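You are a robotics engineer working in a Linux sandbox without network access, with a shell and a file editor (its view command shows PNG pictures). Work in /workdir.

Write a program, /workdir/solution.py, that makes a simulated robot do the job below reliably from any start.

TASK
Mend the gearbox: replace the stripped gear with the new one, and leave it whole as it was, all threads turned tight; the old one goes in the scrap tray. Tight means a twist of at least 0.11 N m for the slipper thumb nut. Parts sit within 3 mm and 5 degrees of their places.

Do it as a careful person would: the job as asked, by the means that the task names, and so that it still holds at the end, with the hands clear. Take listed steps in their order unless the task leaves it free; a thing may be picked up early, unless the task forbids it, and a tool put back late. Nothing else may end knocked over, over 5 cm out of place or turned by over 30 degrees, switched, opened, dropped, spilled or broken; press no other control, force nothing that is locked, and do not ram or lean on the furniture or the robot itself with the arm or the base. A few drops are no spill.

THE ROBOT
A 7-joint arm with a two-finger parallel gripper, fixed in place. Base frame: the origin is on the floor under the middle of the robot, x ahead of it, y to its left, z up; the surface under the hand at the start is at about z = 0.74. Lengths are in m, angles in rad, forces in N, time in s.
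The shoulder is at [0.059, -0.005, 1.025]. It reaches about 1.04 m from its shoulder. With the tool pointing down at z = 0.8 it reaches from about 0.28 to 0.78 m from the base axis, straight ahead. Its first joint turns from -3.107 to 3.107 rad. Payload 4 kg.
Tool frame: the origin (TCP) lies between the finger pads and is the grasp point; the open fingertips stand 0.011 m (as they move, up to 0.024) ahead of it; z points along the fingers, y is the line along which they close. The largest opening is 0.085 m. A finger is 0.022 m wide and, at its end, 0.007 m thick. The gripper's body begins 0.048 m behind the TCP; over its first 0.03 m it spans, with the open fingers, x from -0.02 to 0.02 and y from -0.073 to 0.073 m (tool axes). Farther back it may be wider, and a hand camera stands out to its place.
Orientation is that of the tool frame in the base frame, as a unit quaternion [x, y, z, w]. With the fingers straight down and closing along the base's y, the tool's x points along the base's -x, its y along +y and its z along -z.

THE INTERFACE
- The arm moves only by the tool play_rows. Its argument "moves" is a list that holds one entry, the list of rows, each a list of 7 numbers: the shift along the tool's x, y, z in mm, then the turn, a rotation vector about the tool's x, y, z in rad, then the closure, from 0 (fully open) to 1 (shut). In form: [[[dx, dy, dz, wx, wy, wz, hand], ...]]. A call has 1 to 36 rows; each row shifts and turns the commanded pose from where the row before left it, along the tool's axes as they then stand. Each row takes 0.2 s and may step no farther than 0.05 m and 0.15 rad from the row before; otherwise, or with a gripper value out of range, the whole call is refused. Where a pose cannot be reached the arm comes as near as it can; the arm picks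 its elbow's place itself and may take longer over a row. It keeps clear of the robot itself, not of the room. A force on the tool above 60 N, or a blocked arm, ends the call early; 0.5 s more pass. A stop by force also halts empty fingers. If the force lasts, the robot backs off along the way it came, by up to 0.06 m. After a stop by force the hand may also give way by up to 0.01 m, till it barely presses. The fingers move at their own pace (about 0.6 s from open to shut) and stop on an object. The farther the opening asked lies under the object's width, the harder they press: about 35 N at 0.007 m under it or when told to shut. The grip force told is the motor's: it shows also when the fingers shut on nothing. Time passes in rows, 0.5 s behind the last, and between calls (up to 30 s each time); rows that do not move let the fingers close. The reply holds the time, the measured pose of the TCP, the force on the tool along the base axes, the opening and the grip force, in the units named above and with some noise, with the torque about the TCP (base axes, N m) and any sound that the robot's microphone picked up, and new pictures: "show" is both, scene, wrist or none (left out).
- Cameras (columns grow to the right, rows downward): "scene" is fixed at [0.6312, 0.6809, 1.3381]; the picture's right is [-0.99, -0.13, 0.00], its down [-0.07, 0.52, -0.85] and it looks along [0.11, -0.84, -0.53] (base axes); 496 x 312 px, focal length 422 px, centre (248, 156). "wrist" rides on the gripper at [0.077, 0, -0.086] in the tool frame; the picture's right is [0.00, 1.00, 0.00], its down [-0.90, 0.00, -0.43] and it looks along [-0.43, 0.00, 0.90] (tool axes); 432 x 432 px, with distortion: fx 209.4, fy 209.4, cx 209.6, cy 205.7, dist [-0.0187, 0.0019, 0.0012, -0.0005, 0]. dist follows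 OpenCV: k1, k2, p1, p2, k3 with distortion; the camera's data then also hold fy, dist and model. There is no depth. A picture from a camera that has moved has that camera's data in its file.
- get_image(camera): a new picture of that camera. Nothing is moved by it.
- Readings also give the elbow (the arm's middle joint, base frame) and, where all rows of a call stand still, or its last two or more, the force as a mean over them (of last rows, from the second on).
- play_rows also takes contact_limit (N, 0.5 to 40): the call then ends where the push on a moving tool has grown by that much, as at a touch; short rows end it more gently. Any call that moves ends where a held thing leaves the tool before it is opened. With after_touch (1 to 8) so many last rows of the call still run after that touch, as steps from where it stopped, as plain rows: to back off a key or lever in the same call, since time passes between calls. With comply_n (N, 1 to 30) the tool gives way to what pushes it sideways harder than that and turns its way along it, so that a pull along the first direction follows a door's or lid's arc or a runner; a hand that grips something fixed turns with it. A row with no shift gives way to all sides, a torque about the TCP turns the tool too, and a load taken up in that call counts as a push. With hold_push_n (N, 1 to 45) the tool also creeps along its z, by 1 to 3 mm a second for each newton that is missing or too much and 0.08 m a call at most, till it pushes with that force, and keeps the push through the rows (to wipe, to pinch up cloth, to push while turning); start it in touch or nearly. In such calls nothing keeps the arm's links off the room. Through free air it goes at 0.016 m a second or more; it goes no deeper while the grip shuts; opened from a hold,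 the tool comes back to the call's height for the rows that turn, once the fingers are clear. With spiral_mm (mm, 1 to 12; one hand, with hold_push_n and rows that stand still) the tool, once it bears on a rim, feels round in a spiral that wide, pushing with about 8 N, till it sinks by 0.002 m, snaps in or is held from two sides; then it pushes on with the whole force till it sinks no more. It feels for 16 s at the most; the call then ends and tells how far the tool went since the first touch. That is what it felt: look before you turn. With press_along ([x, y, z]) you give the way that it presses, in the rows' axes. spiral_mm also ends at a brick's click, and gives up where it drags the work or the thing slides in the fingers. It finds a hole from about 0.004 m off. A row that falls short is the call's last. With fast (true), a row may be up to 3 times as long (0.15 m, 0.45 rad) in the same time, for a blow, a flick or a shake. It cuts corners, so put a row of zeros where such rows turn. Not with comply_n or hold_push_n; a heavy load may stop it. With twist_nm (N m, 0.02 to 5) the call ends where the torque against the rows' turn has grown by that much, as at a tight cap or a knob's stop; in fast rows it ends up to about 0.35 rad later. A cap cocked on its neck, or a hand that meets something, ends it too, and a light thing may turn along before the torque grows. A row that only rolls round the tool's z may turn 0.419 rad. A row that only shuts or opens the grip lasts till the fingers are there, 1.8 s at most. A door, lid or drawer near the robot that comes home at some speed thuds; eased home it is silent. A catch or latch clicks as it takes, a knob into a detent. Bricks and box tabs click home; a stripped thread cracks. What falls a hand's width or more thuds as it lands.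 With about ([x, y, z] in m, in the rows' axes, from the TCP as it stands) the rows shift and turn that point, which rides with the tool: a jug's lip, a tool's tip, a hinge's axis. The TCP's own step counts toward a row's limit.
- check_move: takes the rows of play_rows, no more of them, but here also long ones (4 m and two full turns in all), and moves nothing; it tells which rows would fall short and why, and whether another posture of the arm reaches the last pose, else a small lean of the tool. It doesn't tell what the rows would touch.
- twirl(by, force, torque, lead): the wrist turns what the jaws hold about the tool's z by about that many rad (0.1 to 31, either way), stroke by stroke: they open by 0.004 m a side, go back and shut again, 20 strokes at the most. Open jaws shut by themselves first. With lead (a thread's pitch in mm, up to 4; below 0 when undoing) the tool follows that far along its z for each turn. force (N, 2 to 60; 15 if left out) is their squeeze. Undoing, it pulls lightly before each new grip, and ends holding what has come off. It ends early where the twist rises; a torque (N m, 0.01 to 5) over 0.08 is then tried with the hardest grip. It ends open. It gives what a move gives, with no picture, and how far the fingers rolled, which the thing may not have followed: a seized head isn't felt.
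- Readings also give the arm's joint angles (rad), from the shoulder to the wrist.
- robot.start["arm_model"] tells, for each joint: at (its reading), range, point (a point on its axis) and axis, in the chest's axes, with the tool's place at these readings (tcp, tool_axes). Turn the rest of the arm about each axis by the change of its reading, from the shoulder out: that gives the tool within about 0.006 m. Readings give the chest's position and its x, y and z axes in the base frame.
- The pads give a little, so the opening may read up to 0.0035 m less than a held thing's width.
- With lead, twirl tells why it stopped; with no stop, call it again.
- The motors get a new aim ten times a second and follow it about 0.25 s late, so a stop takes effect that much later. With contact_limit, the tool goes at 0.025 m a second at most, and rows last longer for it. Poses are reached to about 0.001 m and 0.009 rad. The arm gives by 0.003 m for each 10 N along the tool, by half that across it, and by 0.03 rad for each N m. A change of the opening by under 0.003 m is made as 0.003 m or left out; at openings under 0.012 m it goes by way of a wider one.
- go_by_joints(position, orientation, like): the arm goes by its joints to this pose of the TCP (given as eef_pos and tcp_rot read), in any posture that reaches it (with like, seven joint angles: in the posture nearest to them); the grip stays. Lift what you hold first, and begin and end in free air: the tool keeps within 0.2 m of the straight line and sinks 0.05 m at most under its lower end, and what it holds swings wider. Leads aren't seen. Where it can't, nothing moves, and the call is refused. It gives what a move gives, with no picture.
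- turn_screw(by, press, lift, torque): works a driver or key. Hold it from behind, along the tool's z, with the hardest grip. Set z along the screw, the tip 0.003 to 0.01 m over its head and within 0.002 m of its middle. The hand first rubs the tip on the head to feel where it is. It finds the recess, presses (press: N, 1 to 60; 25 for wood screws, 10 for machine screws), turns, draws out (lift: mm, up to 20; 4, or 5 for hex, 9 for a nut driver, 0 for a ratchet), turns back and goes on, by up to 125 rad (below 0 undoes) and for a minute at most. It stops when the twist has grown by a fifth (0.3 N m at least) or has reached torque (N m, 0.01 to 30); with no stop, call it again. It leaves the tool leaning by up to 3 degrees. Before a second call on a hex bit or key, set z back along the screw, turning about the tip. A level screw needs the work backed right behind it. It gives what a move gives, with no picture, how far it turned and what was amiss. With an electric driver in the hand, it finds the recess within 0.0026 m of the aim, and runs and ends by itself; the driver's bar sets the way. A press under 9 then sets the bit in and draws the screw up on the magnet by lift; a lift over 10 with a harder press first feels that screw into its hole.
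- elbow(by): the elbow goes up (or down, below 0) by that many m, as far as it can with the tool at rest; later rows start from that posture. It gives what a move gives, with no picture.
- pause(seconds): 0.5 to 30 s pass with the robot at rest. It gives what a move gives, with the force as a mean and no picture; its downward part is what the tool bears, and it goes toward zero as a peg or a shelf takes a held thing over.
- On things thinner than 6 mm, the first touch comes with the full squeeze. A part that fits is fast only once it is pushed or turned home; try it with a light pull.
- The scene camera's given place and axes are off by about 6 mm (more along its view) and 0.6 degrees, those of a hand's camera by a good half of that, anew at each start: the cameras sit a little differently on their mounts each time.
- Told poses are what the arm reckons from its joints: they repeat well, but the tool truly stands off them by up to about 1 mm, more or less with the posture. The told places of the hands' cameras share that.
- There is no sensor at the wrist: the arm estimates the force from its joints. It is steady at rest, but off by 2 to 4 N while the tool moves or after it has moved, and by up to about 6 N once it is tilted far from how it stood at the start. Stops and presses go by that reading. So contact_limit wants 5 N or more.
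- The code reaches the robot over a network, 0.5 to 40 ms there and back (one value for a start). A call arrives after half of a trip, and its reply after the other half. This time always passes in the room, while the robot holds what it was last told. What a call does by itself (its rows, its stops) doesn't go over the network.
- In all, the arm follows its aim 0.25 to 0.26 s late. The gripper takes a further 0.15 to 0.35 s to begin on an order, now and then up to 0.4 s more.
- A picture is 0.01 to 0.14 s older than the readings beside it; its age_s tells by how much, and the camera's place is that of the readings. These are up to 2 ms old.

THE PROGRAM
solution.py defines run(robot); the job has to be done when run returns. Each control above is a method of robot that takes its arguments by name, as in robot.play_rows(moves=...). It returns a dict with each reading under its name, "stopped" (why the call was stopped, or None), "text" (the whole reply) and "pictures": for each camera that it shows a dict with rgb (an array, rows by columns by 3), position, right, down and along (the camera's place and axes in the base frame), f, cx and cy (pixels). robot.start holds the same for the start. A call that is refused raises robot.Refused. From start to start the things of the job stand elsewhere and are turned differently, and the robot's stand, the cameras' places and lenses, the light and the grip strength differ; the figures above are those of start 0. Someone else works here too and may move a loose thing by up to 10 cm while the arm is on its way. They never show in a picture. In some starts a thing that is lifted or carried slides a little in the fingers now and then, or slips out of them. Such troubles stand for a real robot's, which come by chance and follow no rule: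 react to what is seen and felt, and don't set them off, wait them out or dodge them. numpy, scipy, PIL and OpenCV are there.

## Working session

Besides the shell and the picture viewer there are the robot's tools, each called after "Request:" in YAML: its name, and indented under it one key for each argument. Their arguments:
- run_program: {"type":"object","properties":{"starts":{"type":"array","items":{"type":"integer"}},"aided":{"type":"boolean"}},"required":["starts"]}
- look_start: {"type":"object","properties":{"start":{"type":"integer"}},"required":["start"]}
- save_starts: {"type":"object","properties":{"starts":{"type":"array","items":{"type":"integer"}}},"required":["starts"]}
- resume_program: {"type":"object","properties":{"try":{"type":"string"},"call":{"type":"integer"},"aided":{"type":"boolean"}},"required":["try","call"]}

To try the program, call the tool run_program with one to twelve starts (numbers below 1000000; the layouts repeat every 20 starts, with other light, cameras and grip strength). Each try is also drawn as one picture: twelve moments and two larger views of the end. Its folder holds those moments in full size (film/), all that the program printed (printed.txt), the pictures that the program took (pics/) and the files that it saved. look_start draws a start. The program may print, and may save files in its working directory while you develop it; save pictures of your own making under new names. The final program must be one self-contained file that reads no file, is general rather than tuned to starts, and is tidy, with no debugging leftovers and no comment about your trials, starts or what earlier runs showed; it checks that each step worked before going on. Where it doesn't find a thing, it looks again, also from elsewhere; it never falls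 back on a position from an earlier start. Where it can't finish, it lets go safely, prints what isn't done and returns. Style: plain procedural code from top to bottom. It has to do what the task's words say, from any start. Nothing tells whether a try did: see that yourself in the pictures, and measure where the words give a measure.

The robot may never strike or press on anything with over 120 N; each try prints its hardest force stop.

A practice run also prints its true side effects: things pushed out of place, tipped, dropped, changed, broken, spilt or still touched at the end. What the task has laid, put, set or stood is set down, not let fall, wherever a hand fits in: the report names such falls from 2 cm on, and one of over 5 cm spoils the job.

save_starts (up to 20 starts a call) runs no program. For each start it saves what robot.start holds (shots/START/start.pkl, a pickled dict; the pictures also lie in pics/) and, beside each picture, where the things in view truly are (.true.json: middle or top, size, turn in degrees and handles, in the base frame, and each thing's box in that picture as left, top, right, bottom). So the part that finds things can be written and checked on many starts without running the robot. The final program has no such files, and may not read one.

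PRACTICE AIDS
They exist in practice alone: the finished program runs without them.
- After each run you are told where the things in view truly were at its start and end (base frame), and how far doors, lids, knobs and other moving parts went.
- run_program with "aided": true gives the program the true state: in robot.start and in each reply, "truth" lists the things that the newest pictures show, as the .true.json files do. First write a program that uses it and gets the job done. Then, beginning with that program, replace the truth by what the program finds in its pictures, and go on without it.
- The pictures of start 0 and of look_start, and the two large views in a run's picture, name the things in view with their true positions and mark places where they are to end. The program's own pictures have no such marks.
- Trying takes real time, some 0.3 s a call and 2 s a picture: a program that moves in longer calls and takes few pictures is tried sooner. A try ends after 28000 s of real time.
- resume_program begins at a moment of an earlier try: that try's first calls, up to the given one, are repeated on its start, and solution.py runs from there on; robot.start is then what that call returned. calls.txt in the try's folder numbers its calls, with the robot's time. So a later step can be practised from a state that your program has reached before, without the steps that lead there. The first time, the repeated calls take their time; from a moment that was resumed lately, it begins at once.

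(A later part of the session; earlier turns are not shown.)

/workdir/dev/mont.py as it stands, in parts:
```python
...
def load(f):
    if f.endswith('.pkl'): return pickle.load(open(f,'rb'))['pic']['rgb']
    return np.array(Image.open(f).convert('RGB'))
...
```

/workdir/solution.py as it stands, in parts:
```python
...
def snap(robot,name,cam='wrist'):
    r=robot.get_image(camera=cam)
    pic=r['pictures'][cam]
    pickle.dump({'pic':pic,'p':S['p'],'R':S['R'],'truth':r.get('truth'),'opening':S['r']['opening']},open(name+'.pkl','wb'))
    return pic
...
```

View /workdir/pics/m1.png

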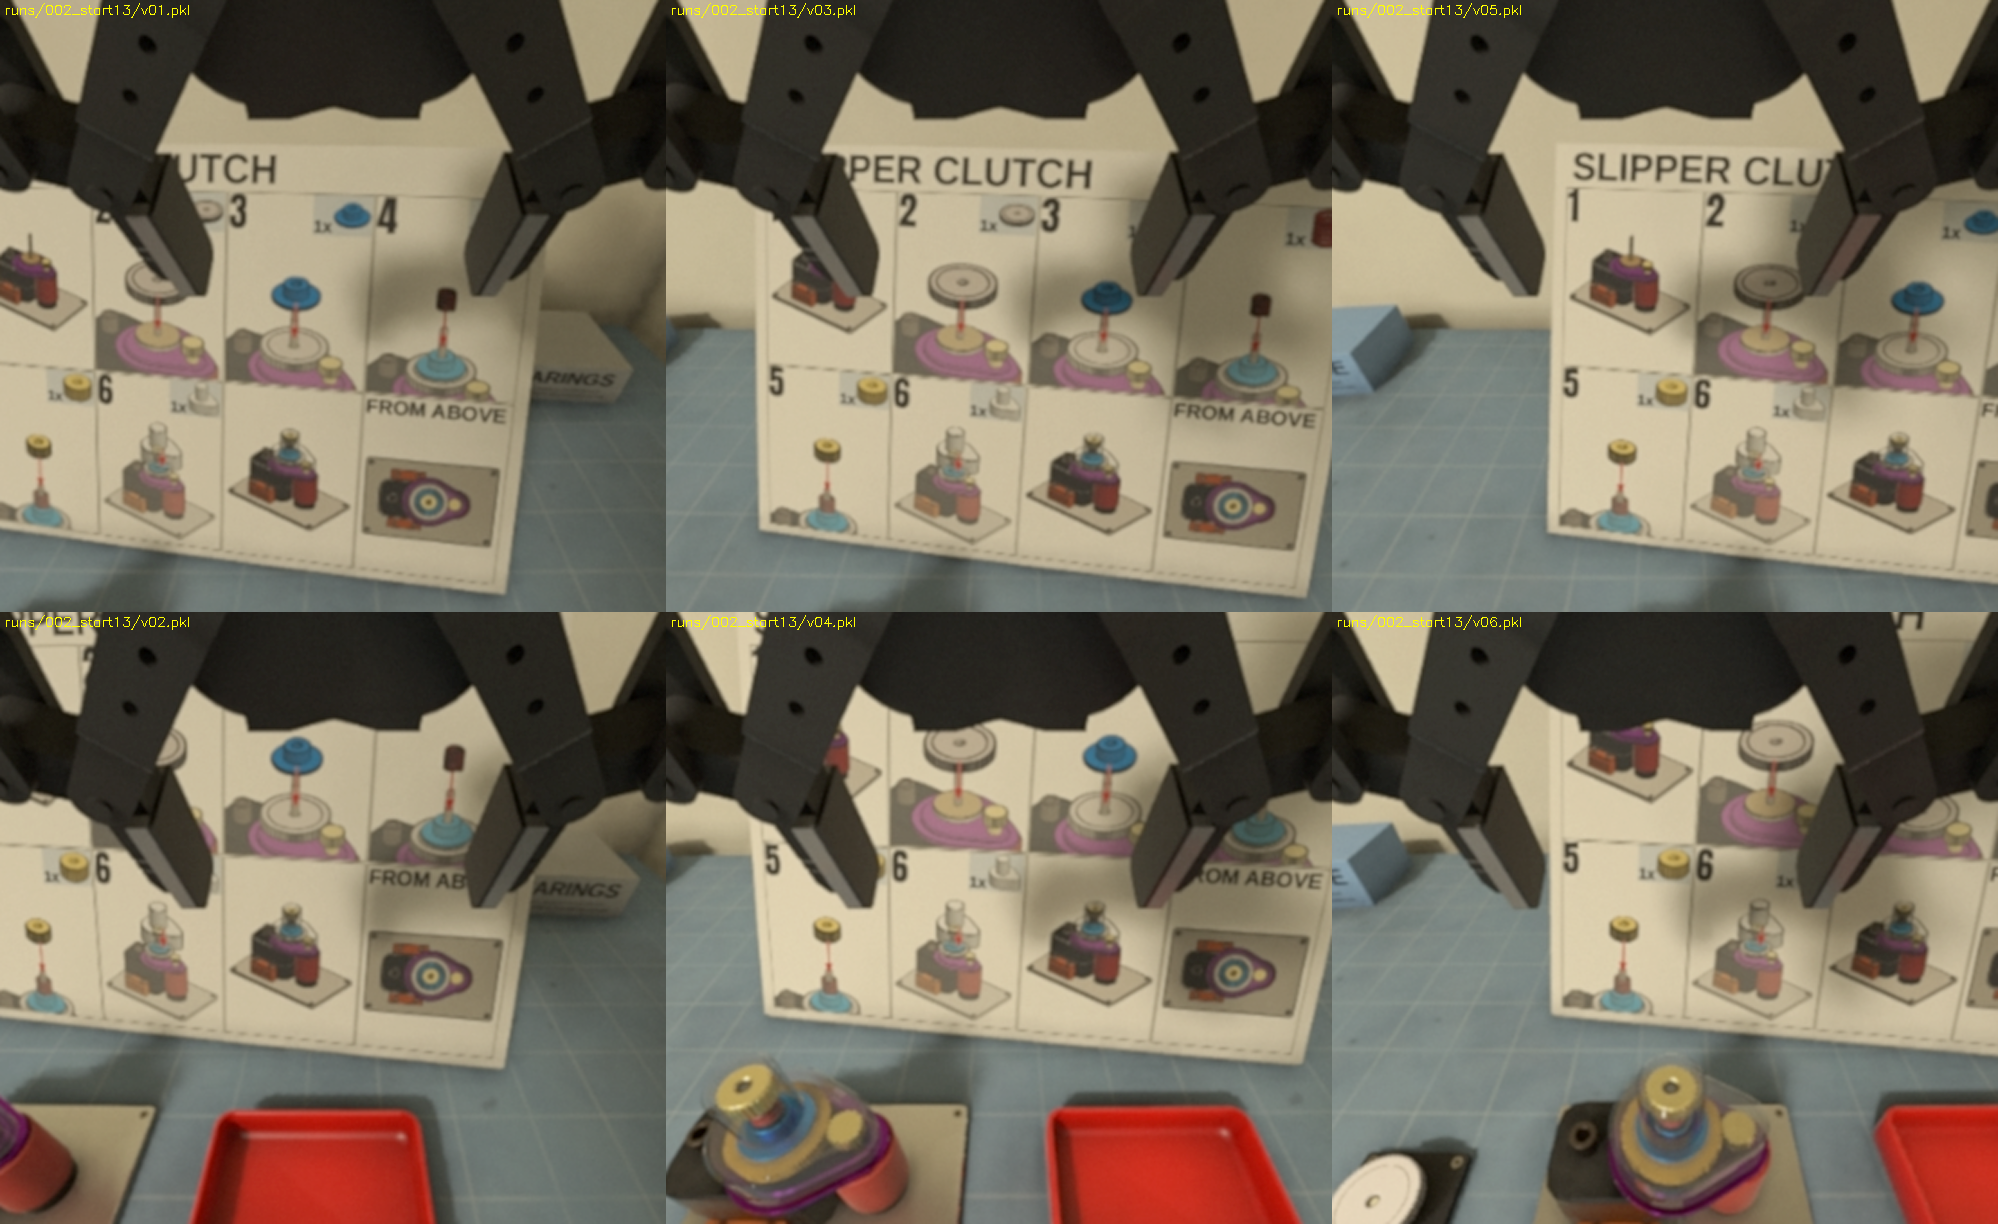

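View /workdir/pics/m2.png

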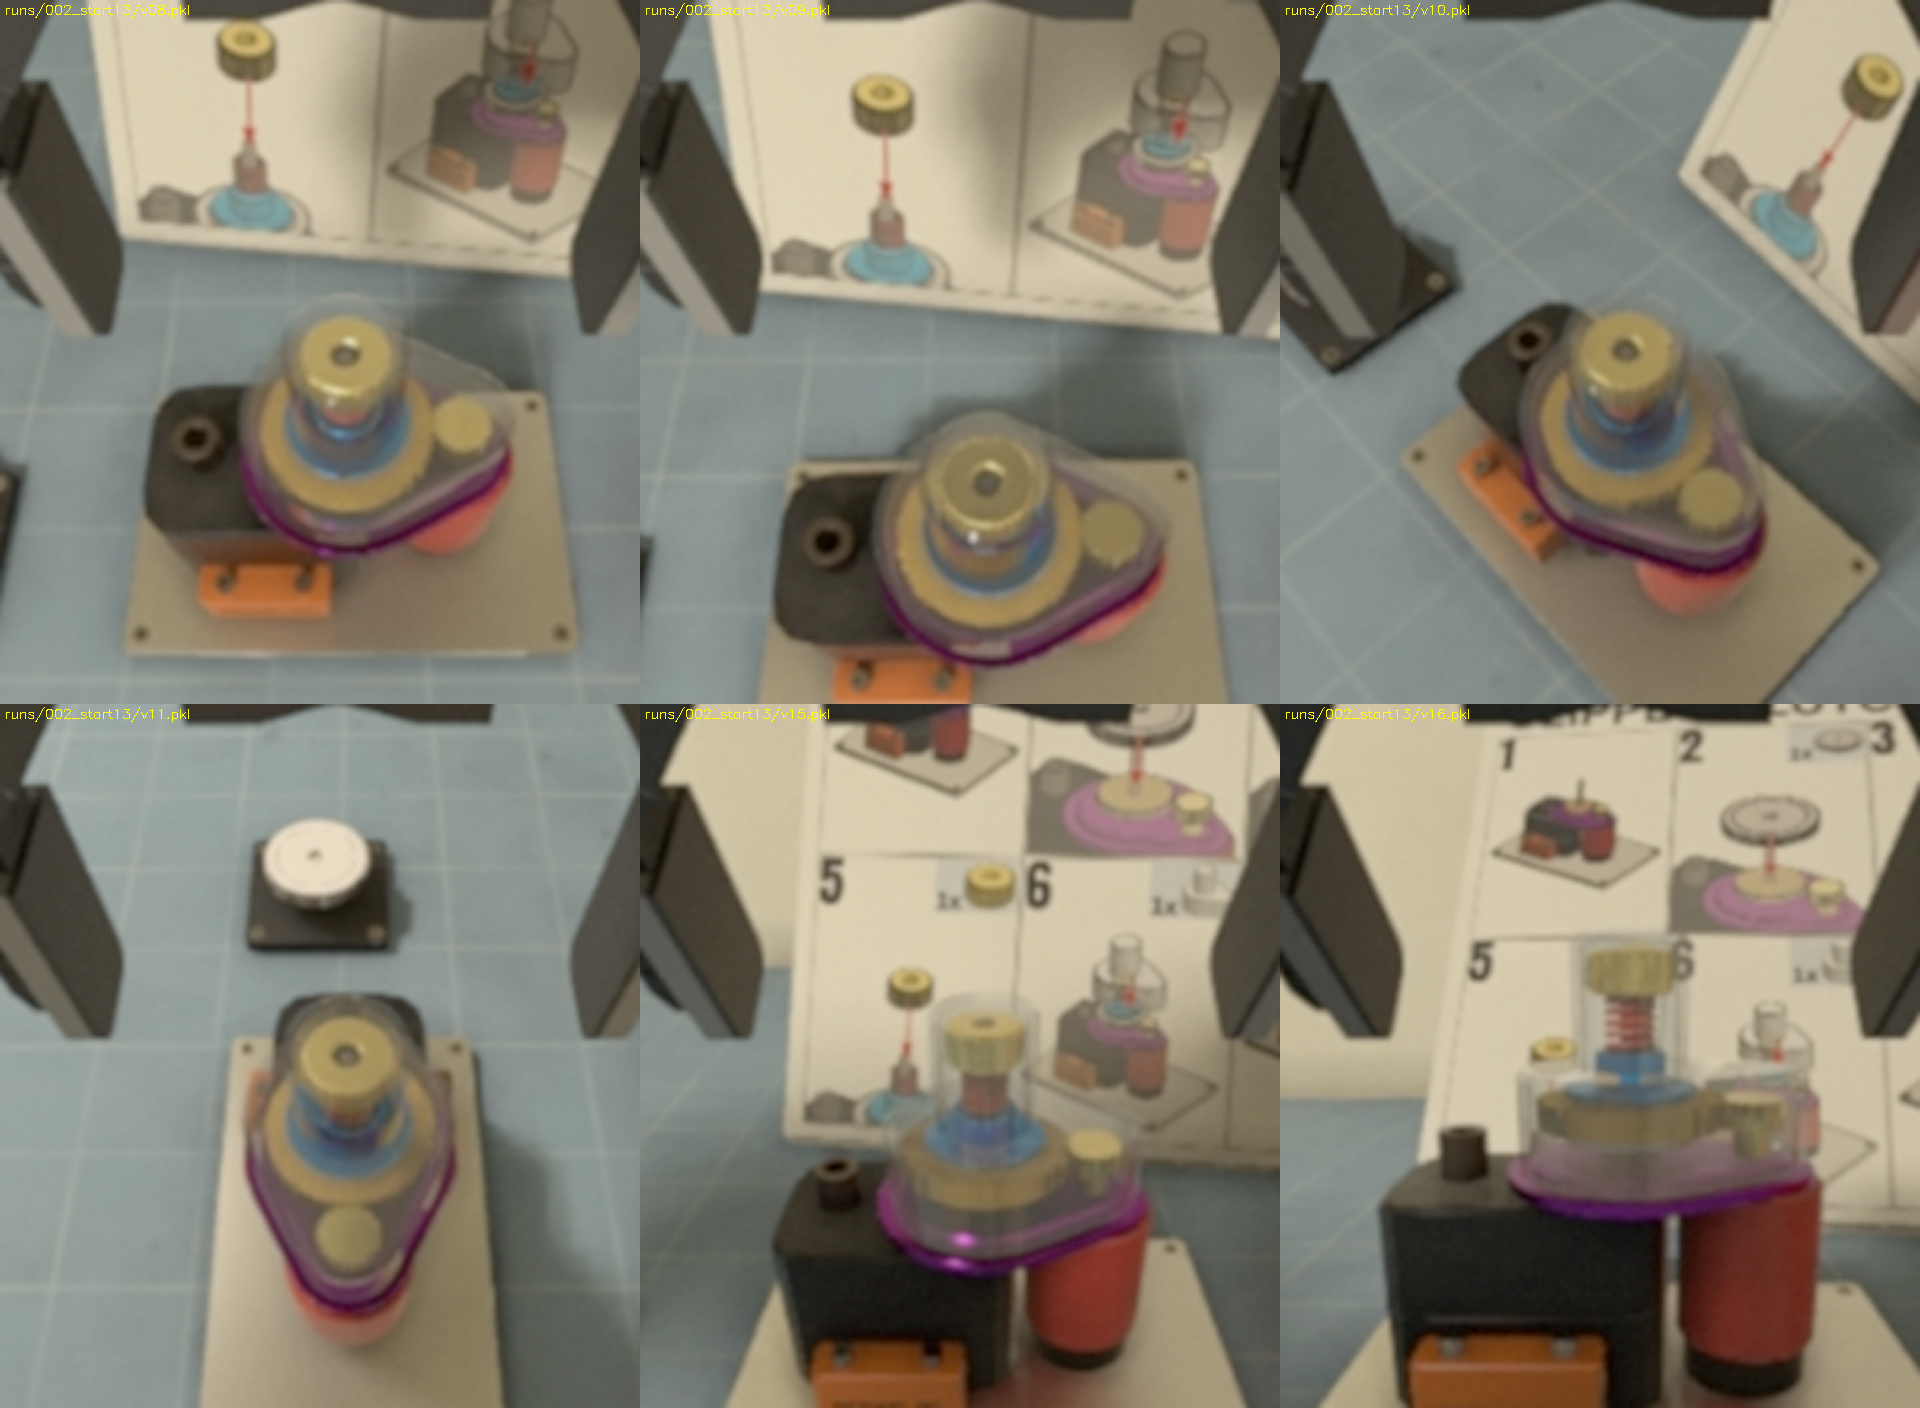

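```bash
cd /workdir; cat > dev/lib0.py <<'EOF'
import numpy as np, pickle
from scipy.spatial.transform import Rotation as Rot
from PIL import Image
S={'n':0}
DOWN=np.diag([-1.,1.,-1.])
def note(r):
    S['r']=r; S['p']=np.array(r['eef_pos'],float); S['R']=Rot.from_quat(r['tcp_rot']).as_matrix(); return r
def sync():
    S['cp']=S['p'].copy(); S['cR']=S['R'].copy()
def ori(yaw=0,pitch=0,roll=0):
    return Rot.from_euler('z',yaw).as_matrix()@Rot.from_euler('y',-pitch).as_matrix()@Rot.from_euler('x',roll).as_matrix()@DOWN
def clo(w): return float(np.clip(1-w/0.085,0,1))
def rows_to(p0,R0,p1,R1,hand,step=0.04,astep=0.13):
    rv=Rot.from_matrix(R0.T@R1).as_rotvec(); d=p1-p0
    n=max(1,int(np.ceil(max(np.linalg.norm(d)/step,np.linalg.norm(rv)/astep))))
    rows=[];R=R0
    for i in range(n):
        rows.append(list(R.T@d/n*1000)+list(rv/n)+[hand]); R=R@Rot.from_rotvec(rv/n).as_matrix()
    return [[float(x) for x in r] for r in rows]
def move(robot,p,R=None,hand=None,step=0.04,still=0,**kw):
    R=S['cR'] if R is None else R
    if hand is not None: S['h']=hand
    p=np.array(p,float)
    rows=rows_to(S['cp'],S['cR'],p,R,S['h'],step)+[[0,0,0,0,0,0,S['h']]]*still
    S['cp']=p;S['cR']=R
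    while rows:
        r=note(robot.play_rows(moves=[rows[:36]],**kw)); rows=rows[36:]
        if r['stopped']: sync(); break
    return r
def grip(robot,h,n=1):
    S['h']=h
    return note(robot.play_rows(moves=[[[0,0,0,0,0,0,h]]*n]))
KEYS=('time_s','eef_pos','tcp_rot','contact_force','ft_torque','opening','grasp_force','joint angles','elbow','chest','joints allow')
def brief(tag,r):
    e=(S['p']-S['cp'])*1000; a=Rot.from_matrix(S['R']@S['cR'].T).as_rotvec()*1000
    extra=[l for l in r['text'].split('\n') if not l.startswith(KEYS)]
    print(tag,'t',r['time_s'],'p',r['eef_pos'],'e',np.round(e,1),np.round(a),'F',r['contact_force'],'T',r['ft_torque'],'o',r['opening'],'g',r['grasp_force'],r['stopped'] or '',extra or '')
def snap(robot,name,cam='wrist'):
    r=note(robot.get_image(camera=cam))
    pic=r['pictures'][cam]
    pickle.dump({'pic':pic,'p':S['p'],'R':S['R'],'truth':r.get('truth'),'opening':S['r']['opening'],'q':r['joint angles']},open('%02d_%s.pkl'%(S['n'],name),'wb')); S['n']+=1
    for t in r.get('truth') or []:
        if 'centre' in t and t['name'] not in('leaflet','scrap tray'): print('      ',name,t['name'],t['centre'],t['size'],t['yaw'],t['tilt'],t['foot_top_z'])
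    return pic
EOF
cat > dev/e2.py <<'EOF'
def run(robot):
    note(robot.start); sync(); S['h']=0
    T={t['name']:t for t in robot.start['truth']}
    g=np.array(T['slipper thumb nut']['centre']); g[2]=0
    Z=lambda z,o=g: o+[0,0,z]
    R=ori(np.pi/2)
    brief('a',move(robot,Z(1.0),R))
    brief('a2',move(robot,Z(0.90),R))
    brief('pause',note(robot.pause(seconds=1)))
    brief('pause',note(robot.pause(seconds=1)))
    for d in ([0.0003,0,0],[0.0003,0,0],[0.0003,0,0],[-0.0003,0,0],[-0.0003,0,0],[0,0.0005,0],[0,-0.0005,0],[0,0,0.0005],[0,0,-0.0005]):
        brief('d%s'%d,move(robot,S['cp']+d,R))
    for yaw in (0.3,np.pi/2,np.pi,4.4,np.pi,np.pi/2):
        r=move(robot,Z(0.885),ori(yaw),still=2); brief('yaw',r); print(r['joint angles']); snap(robot,'cal')
    for w in (0.07,0.05,0.04):
        brief('w%g'%w,grip(robot,clo(w)))
    brief('dn',move(robot,Z(0.860),R,step=0.01,contact_limit=8))
    brief('grip',grip(robot,1.0)); brief('pause',note(robot.pause(seconds=1)))
    snap(robot,'covergrip')
    for i in range(8):
        brief('up',move(robot,S['cp']+[0,0,0.001],R,still=2))
    brief('up',move(robot,Z(0.93),R,step=0.01)); snap(robot,'coverup'); snap(robot,'coverup','scene')
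    pk=g+[-0.14,0.12,0]
    brief('over',move(robot,Z(0.93,pk),R))
    brief('dn',move(robot,Z(0.81,pk),R))
    brief('dn',move(robot,Z(0.79,pk),R,step=0.002,contact_limit=6))
    brief('open',grip(robot,clo(0.045)))
    brief('up',move(robot,Z(0.85,pk),R)); snap(robot,'coverpark')
    brief('up',move(robot,Z(0.93,pk),R))
    brief('over',move(robot,Z(0.93),R))
    brief('dn',move(robot,Z(0.885),R,hand=0)); snap(robot,'nut')
    brief('side',move(robot,g+[-0.04,0,0.847],ori(0.0,0.9))); snap(robot,'side')
    brief('dn',move(robot,Z(0.9),R,hand=0))
    brief('dn',move(robot,Z(0.885),R,hand=clo(0.034)))
    brief('dn',move(robot,Z(0.8675),R,step=0.005,contact_limit=8)); snap(robot,'nutopen')
    for i in range(3):
        r=note(robot.twirl(by=-12,lead=-0.8,force=30)); brief('twirl',r); snap(robot,'tw')
EOF
cat dev/lib0.py dev/e2.py > solution.py
```

```text
(no output)
```

Request:
run_program:
  starts: [1]
  aided: true

```text
start 1: the program crashed; ended at 16 s after 15 calls; force stops 0; side effects: none; picture: runs/003_start1/film.png
truly, at the start (base frame, m): new gear middle [0.625, 0.055, 0.761], turned -90.0 degrees; slipper plate middle [0.64, -0.1, 0.823], turned -90.0 degrees; slipper thumb nut middle [0.64, -0.1, 0.847], turned -90.0 degrees; gear cover middle [0.64, -0.108, 0.828], turned -90.0 degrees; stripped gear middle [0.64, -0.1, 0.815], turned -90.0 degrees; scrap tray top [0.63, -0.285, 0.744], turned -90.0 degrees
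truly, at the end (base frame, m): new gear middle [0.625, 0.055, 0.761], turned -90.0 degrees; slipper plate middle [0.64, -0.1, 0.823], turned -90.0 degrees; slipper spring middle [0.64, -0.1, 0.835], turned -90.0 degrees; slipper thumb nut middle [0.64, -0.1, 0.847], turned -90.0 degrees; gear cover middle [0.64, -0.108, 0.828], turned -90.0 degrees; stripped gear middle [0.64, -0.1, 0.815], turned -90.0 degrees; scrap tray top [0.63, -0.285, 0.744], turned -90.0 degrees; scrap tray middle [0.63, -0.285, 0.754], turned -90.0 degrees; leaflet middle [0.929, -0.209, 0.873], turned -98.0 degrees
0117, 0.9281] e [-76.5  88.3  28.1] [   1.    1. -813.] F [0.8, 0.5, -0.5] T [-0.1, 0.05, 0.13] o 0.0851 g 0.0  ['mean force: [0.89, 0.57, -0.61]']
d[0.0003, 0, 0] t 7.1 p [0.5635, -0.0117, 0.9281] e [-76.8  88.3  28.1] [   1.    1. -813.] F [0.7, 0.8, -0.6] T [-0.12, 0.05, 0.12] o 0.0851 g 0.0  
d[0.0003, 0, 0] t 7.8 p [0.5645, -0.0121, 0.928] e [-76.1  87.9  28. ] [   1.    1. -813.] F [0.6, 0.9, -0.8] T [-0.2, 0.06, 0.09] o 0.0851 g 0.1  
d[0.0003, 0, 0] t 8.6 p [0.5644, -0.012, 0.928] e [-76.5  88.   28. ] [   1.    1. -813.] F [0.5, 1.1, -0.9] T [-0.2, 0.06, 0.1] o 0.0851 g 0.0  
d[-0.0003, 0, 0] t 9.3 p [0.5644, -0.012, 0.928] e [-76.2  88.   28. ] [   1.    1. -813.] F [0.7, 1.0, -0.8] T [-0.21, 0.07, 0.11] o 0.0851 g 0.0  
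d[-0.0003, 0, 0] t 10.0 p [0.5644, -0.0121, 0.928] e [-75.9  87.9  28. ] [   1.    1. -813.] F [0.7, 1.0, -0.7] T [-0.21, 0.06, 0.1] o 0.0851 g 0.0  
d[0, 0.0005, 0] t 10.8 p [0.5644, -0.012, 0.928] e [-75.9  87.5  28. ] [   1.    1. -813.] F [0.6, 1.0, -0.8] T [-0.22, 0.07, 0.09] o 0.0851 g 0.0  
d[0, -0.0005, 0] t 11.5 p [0.5644, -0.0121, 0.928] e [-75.9  87.9  28. ] [   1.    1. -813.] F [0.6, 1.0, -0.8] T [-0.21, 0.07, 0.09] o 0.0851 g 0.1  
d[0, 0, 0.0005] t 12.2 p [0.5644, -0.012, 0.928] e [-75.9  88.   27.5] [   1.    1. -813.] F [0.6, 0.9, -0.8] T [-0.2, 0.07, 0.1] o 0.0851 g 0.1  
d[0, 0, -0.0005] t 13.0 p [0.5644, -0.0121, 0.928] e [-75.9  87.9  28. ] [   1.    1. -813.] F [0.5, 0.9, -0.8] T [-0.2, 0.05, 0.1] o 0.0851 g 0.0  
yaw t 15.9 p [0.5639, -0.0122, 0.9125] e [-76.1  87.8  27.5] [   2.   -2. -812.] F [1.2, 0.5, -0.4] T [-0.17, 0.2, 0.11] o 0.0851 g 0.1  ['mean force: [0.91, 0.62, -0.41]']
[-0.663, 1.192, -1.639, 1.482, 1.199, 1.663, 1.782]
Traceback (most recent call last):
  File "solution.py", line 58, in run
    r=move(robot,Z(0.885),ori(yaw),still=2); brief('yaw',r); print(r['joint angles']); snap(robot,'cal')
                                                                                       ~~~~^^^^^^^^^^^^^
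  File "solution.py", line 39, in snap
    r=note(robot.get_image(camera=cam))
  File "solution.py", line 7, in note
    S['r']=r; S['p']=np.array(r['eef_pos'],float); S['R']=Rot.from_quat(r['tcp_rot']).as_matrix(); return r
                              ~^^^^^^^^^^^
KeyError: 'eef_pos'
```

```bash
cd /workdir; head -5 runs/003_start1/printed.txt; python3 -c "
import pickle
for s in range(20):
    d=pickle.load(open(f'shots/{s}/start.pkl','rb'))
    print(s,d['eef_pos'],d['joint angles'],d['elbow'], np.array(d['pictures']['wrist']['position'])-d['eef_pos'] if (np:=__import__('numpy')) else 0, d['pictures']['wrist']['along'],d['pictures']['wrist']['cx'],d['pictures']['wrist']['cy'],d['pictures']['wrist']['dist'][0])
"
```

```text
a t 2.2 p [0.5637, -0.0124, 1.0266] e [-76.3  87.6  26.6] [   0.    0. -813.] F [1.5, 0.5, 0.8] T [-0.14, 0.27, -0.01] o 0.0851 g 0.1  ['out of reach, approached as far as the arm can: row 7 (row 7: joint 6, 7 at its end (1 is at the shoulder); short by 0.013 m and 0.087 rad)']
a2 t 3.3 p [0.5633, -0.0119, 0.928] e [-76.7  88.1  28. ] [   0.    0. -813.] F [0.9, 0.5, -0.6] T [-0.08, 0.06, 0.11] o 0.0851 g 0.1  
pause t 4.8 p [0.5635, -0.0117, 0.9281] e [-76.5  88.3  28.1] [   1.    1. -813.] F [0.8, 0.6, -0.6] T [-0.1, 0.08, 0.1] o 0.0851 g 0.1  ['mean force: [0.92, 0.55, -0.6]']
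pause t 6.4 p [0.5635, -0.0117, 0.9281] e [-76.5  88.3  28.1] [   1.    1. -813.] F [0.8, 0.5, -0.5] T [-0.1, 0.05, 0.13] o 0.0851 g 0.0  ['mean force: [0.89, 0.57, -0.61]']
d[0.0003, 0, 0] t 7.1 p [0.5635, -0.0117, 0.9281] e [-76.8  88.3  28.1] [   1.    1. -813.] F [0.7, 0.8, -0.6] T [-0.12, 0.05, 0.12] o 0.0851 g 0.0  
0 [0.4717, -0.271, 1.0496] [-0.271, 0.468, 0.524, 1.285, -0.23, 1.445, -2.368] [0.244, -0.0569, 1.3989] [-7.71e-02 -1.00e-04  8.56e-02] [ 4.329e-01 -3.000e-04 -9.014e-01] 209.6 205.7 -0.0187
1 [0.4913, 0.0704, 1.0536] [-0.545, 0.565, -1.203, 1.433, 0.524, 1.496, 2.499] [0.2431, -0.1222, 1.3828] [-0.0766  0.0003  0.0859] [ 4.309e-01  8.000e-04 -9.024e-01] 209.6 205.7 -0.0187
2 [0.3072, -0.32, 1.1326] [-0.618, 0.216, 0.393, 1.347, -0.082, 1.593, -2.142] [0.132, -0.0591, 1.4351] [-0.0763  0.0003  0.0859] [ 0.4303 -0.0022 -0.9027] 209.6 205.7 -0.0187
3 [0.4318, -0.1578, 1.1079] [0.002, 0.225, 0.532, 1.428, -0.113, 1.518, -2.616] [0.1572, -0.006, 1.4339] [-0.0768  0.0005  0.0855] [ 0.4305  0.0013 -0.9025] 209.6 205.7 -0.0187
4 [0.459, -0.0325, 1.0313] [0.869, 0.625, 1.6, 1.662, -0.627, 1.513, -2.363] [0.2311, 0.1842, 1.362] [-0.0768 -0.0002  0.0857] [ 0.433  -0.0012 -0.9014] 209.6 205.7 -0.0187
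5 [0.4589, 0.1488, 1.0371] [-0.201, 0.405, -0.819, 1.517, 0.302, 1.353, 2.499] [0.2161, -0.0399, 1.4132] [-0.0772  0.0001  0.0859] [ 0.4308 -0.0019 -0.9025] 209.6 205.7 -0.0187
6 [0.4577, -0.0432, 1.0868] [0.846, 0.571, 1.632, 1.518, -0.571, 1.646, -2.395] [0.2229, 0.1658, 1.3761] [-0.0774  0.0001  0.0858] [ 4.310e-01 -5.000e-04 -9.024e-01] 209.6 205.7 -0.0187
7 [0.3739, 0.2677, 1.1351] [0.677, 0.236, -0.037, 1.3, 0.009, 1.604, 2.428] [0.1401, 0.0569, 1.4339] [-0.0772  0.0003  0.0858] [ 4.303e-01 -3.000e-04 -9.027e-01] 209.6 205.7 -0.0187
8 [0.3782, -0.2613, 1.1407] [-0.414, 0.236, 0.377, 1.295, -0.086, 1.627, -2.365] [0.1499, -0.0459, 1.433] [-0.0765  0.0004  0.0859] [ 4.309e-01 -4.000e-04 -9.024e-01] 209.6 205.7 -0.0187
9 [0.3886, 0.2469, 1.1169] [0.496, 0.239, -0.19, 1.361, 0.04, 1.543, 2.457] [0.1491, 0.0421, 1.434] [-0.0769 -0.0003  0.0858] [ 0.431   0.0019 -0.9024] 209.6 205.7 -0.0187
10 [0.4559, -0.0624, 1.0408] [0.794, 0.595, 1.58, 1.637, -0.597, 1.52, -2.32] [0.2382, 0.1638, 1.369] [-0.0766 -0.0002  0.0859] [ 0.4327  0.002  -0.9015] 209.6 205.7 -0.0187
11 [0.3763, -0.3039, 1.0753] [-0.691, 0.304, 0.11, 1.4, -0.033, 1.438, -2.34] [0.154, -0.0848, 1.426] [-0.0773 -0.0004  0.0859] [ 4.309e-01  6.000e-04 -9.024e-01] 209.6 205.7 -0.0187
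12 [0.4356, -0.1467, 1.1304] [0.024, 0.222, 0.529, 1.36, -0.112, 1.59, -2.649] [0.156, -0.004, 1.4348] [-0.0763 -0.0002  0.0859] [ 4.302e-01  4.000e-04 -9.027e-01] 209.6 205.7 -0.0187
13 [0.4526, -0.0811, 1.0555] [0.321, 0.251, 0.688, 1.587, -0.162, 1.361, -2.758] [0.165, 0.0279, 1.4309] [-7.70e-02 -1.00e-04  8.59e-02] [ 4.297e-01  7.000e-04 -9.030e-01] 209.6 205.7 -0.0187
14 [0.4367, 0.143, 1.0352] [-0.225, 0.34, -0.798, 1.593, 0.246, 1.312, 2.531] [0.191, -0.0381, 1.423] [-7.67e-02 -1.00e-04  8.58e-02] [ 4.285e-01  6.000e-04 -9.036e-01] 209.6 205.7 -0.0187
15 [0.3881, -0.165, 1.139] [-0.044, 0.126, 0.504, 1.438, -0.061, 1.595, -2.597] [0.116, -0.0091, 1.4421] [-7.66e-02 -1.00e-04  8.61e-02] [ 4.296e-01  9.000e-04 -9.030e-01] 209.6 205.7 -0.0187
16 [0.5236, 0.1465, 1.086] [-0.138, 0.534, -0.819, 1.173, 0.38, 1.581, 2.539] [0.2671, -0.036, 1.3891] [-0.0775  0.0001  0.0859] [ 4.319e-01 -3.000e-04 -9.020e-01] 209.6 205.7 -0.0187
17 [0.3502, -0.3121, 1.0818] [-0.824, 0.274, 0.002, 1.419, -0.002, 1.447, -2.316] [0.133, -0.0871, 1.43] [-0.077  -0.0003  0.0856] [ 0.4314 -0.0018 -0.9022] 209.6 205.7 -0.0187
18 [0.3981, -0.1439, 1.1342] [0.234, 0.14, 0.763, 1.459, -0.096, 1.583, -2.616] [0.123, 0.0079, 1.441] [-0.0767 -0.0004  0.0859] [ 4.304e-01  7.000e-04 -9.026e-01] 209.6 205.7 -0.0187
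19 [0.4345, 0.1512, 1.1093] [-0.227, 0.314, -0.857, 1.391, 0.236, 1.539, 2.527] [0.181, -0.036, 1.4261] [-0.0767 -0.0004  0.0858] [ 4.310e-01  2.000e-04 -9.024e-01] 209.6 205.7 -0.0187
```

```bash
cd /workdir; python3 - <<'EOF'
s=open('dev/lib0.py').read()
s=s.replace("r=note(robot.get_image(camera=cam))","r=robot.get_image(camera=cam)").replace("'q':r['joint angles']","'q':S['r']['joint angles']")
s=s.replace("if r['stopped']: sync(); break","if r['stopped'] or 'out of reach' in r['text']: sync(); break")
s+='''
def byjoints(robot,p,yaw):
    az=np.arctan2(p[1],p[0]-0.06); R=ori(yaw)
    r=note(robot.go_by_joints(position=[float(x) for x in p],orientation=[float(x) for x in Rot.from_matrix(R).as_quat()],like=[float(az),0.5,0,1.3,0,1.3,float(yaw-az-np.pi)]))
    S['cp']=np.array(p,float);S['cR']=R
    return r
'''
open('dev/lib0.py','w').write(s)
s=open('dev/e2.py').read()
s=s.replace("    brief('a',move(robot,Z(1.0),R))","    r=byjoints(robot,[0.5,0,1.1],np.pi/2); brief('j',r); print(r['text']); snap(robot,'over')\n    brief('a',move(robot,Z(1.0),R))")
open('dev/e2.py','w').write(s)
EOF
cat dev/lib0.py dev/e2.py > solution.py
```

```text
(no output)
```

Request:
run_program:
  starts: [1]
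  aided: true

```text
start 1: the program ran to its end; ended at 276 s after 67 calls; force stops 0; side effects: none; picture: runs/004_start1/film.png
truly, at the start (base frame, m): new gear middle [0.625, 0.055, 0.761], turned -90.0 degrees; slipper plate middle [0.64, -0.1, 0.823], turned -90.0 degrees; slipper thumb nut middle [0.64, -0.1, 0.847], turned -90.0 degrees; gear cover middle [0.64, -0.108, 0.828], turned -90.0 degrees; stripped gear middle [0.64, -0.1, 0.815], turned -90.0 degrees; scrap tray top [0.63, -0.285, 0.744], turned -90.0 degrees
truly, at the end (base frame, m): new gear middle [0.625, 0.055, 0.761], turned -90.0 degrees; slipper plate middle [0.64, -0.1, 0.823], turned -90.0 degrees; slipper spring middle [0.64, -0.1, 0.835], turned -90.0 degrees; slipper thumb nut middle [0.64, -0.1, 0.851], turned 164.0 degrees; gear cover middle [0.501, 0.012, 0.767], turned -90.0 degrees; stripped gear middle [0.64, -0.1, 0.815], turned -90.0 degrees; scrap tray top [0.63, -0.285, 0.744], turned -90.0 degrees; scrap tray middle [0.63, -0.285, 0.754], turned -90.0 degrees; leaflet middle [0.929, -0.209, 0.873], turned -98.0 degrees
, -0.1, 0.847] [0.02, 0.02, 0.01] -90.0 0 [0.842, 0.852]
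       nutopen gear cover [0.501, 0.012, 0.767] [0.069, 0.054, 0.054] -90.0 0 [0.74, 0.794]
       nutopen stripped gear [0.64, -0.1, 0.815] [0.043, 0.043, 0.006] -90.0 0 [0.811, 0.818]
twirl t 145.5 p [0.6397, -0.1003, 0.8681] e [-0.3 -0.3  0.6] [ 9.000e+00 -2.000e+00  2.568e+03] F [-0.4, 0.9, -1.1] T [-0.21, 0.08, 0.04] o 0.0299 g 0.1  ['mean force: [-0.42, 0.88, -1.02]', 'fingers rolled: -12.008', 'strokes: 5']
       tw new gear [0.625, 0.055, 0.761] [0.043, 0.043, 0.006] -90.0 0 [0.758, 0.764]
       tw slipper plate [0.64, -0.1, 0.823] [0.032, 0.032, 0.011] -90.0 0 [0.818, 0.829]
       tw slipper spring [0.64, -0.1, 0.835] [0.013, 0.012, 0.013] -90.0 0 [0.829, 0.842]
       tw slipper thumb nut [0.64, -0.1, 0.848] [0.02, 0.02, 0.01] -123.0 0 [0.843, 0.853]
       tw gear cover [0.501, 0.012, 0.767] [0.069, 0.054, 0.054] -90.0 0 [0.74, 0.794]
       tw stripped gear [0.64, -0.1, 0.815] [0.043, 0.043, 0.006] -90.0 0 [0.811, 0.818]
twirl t 216.8 p [0.64, -0.1001, 0.8702] e [ 0.  -0.1  2.7] [  18.    5. 2000.] F [-0.3, 0.3, -0.6] T [-0.16, -0.02, 0.09] o 0.0299 g 0.2  ['mean force: [-0.36, 0.26, -0.91]', 'fingers rolled: -12.008', 'strokes: 6']
       tw new gear [0.625, 0.055, 0.761] [0.043, 0.043, 0.006] -90.0 0 [0.758, 0.764]
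       tw slipper plate [0.64, -0.1, 0.823] [0.032, 0.032, 0.011] -90.0 0 [0.818, 0.829]
       tw slipper spring [0.64, -0.1, 0.835] [0.013, 0.012, 0.013] -90.0 0 [0.829, 0.842]
       tw slipper thumb nut [0.64, -0.1, 0.85] [0.02, 0.02, 0.01] -157.0 0 [0.845, 0.855]
       tw gear cover [0.501, 0.012, 0.767] [0.069, 0.054, 0.054] -90.0 0 [0.74, 0.794]
       tw stripped gear [0.64, -0.1, 0.815] [0.043, 0.043, 0.006] -90.0 0 [0.811, 0.818]
twirl t 276.1 p [0.6406, -0.0999, 0.8713] e [0.6 0.1 3.8] [  -19.     3. -1719.] F [0.0, -1.0, 0.0] T [0.11, 0.07, 0.05] o 0.0308 g 0.1  ['mean force: [-0.08, -0.84, 0.02]', 'fingers rolled: -12.008', 'strokes: 5']
       tw new gear [0.625, 0.055, 0.761] [0.043, 0.043, 0.006] -90.0 0 [0.758, 0.764]
       tw slipper plate [0.64, -0.1, 0.823] [0.032, 0.032, 0.011] -90.0 0 [0.818, 0.829]
       tw slipper spring [0.64, -0.1, 0.835] [0.013, 0.012, 0.013] -90.0 0 [0.829, 0.842]
       tw slipper thumb nut [0.64, -0.1, 0.851] [0.02, 0.02, 0.01] 164.0 0 [0.846, 0.856]
       tw gear cover [0.501, 0.012, 0.767] [0.069, 0.054, 0.054] -90.0 0 [0.74, 0.794]
       tw stripped gear [0.64, -0.1, 0.815] [0.043, 0.043, 0.006] -90.0 0 [0.811, 0.818]
```

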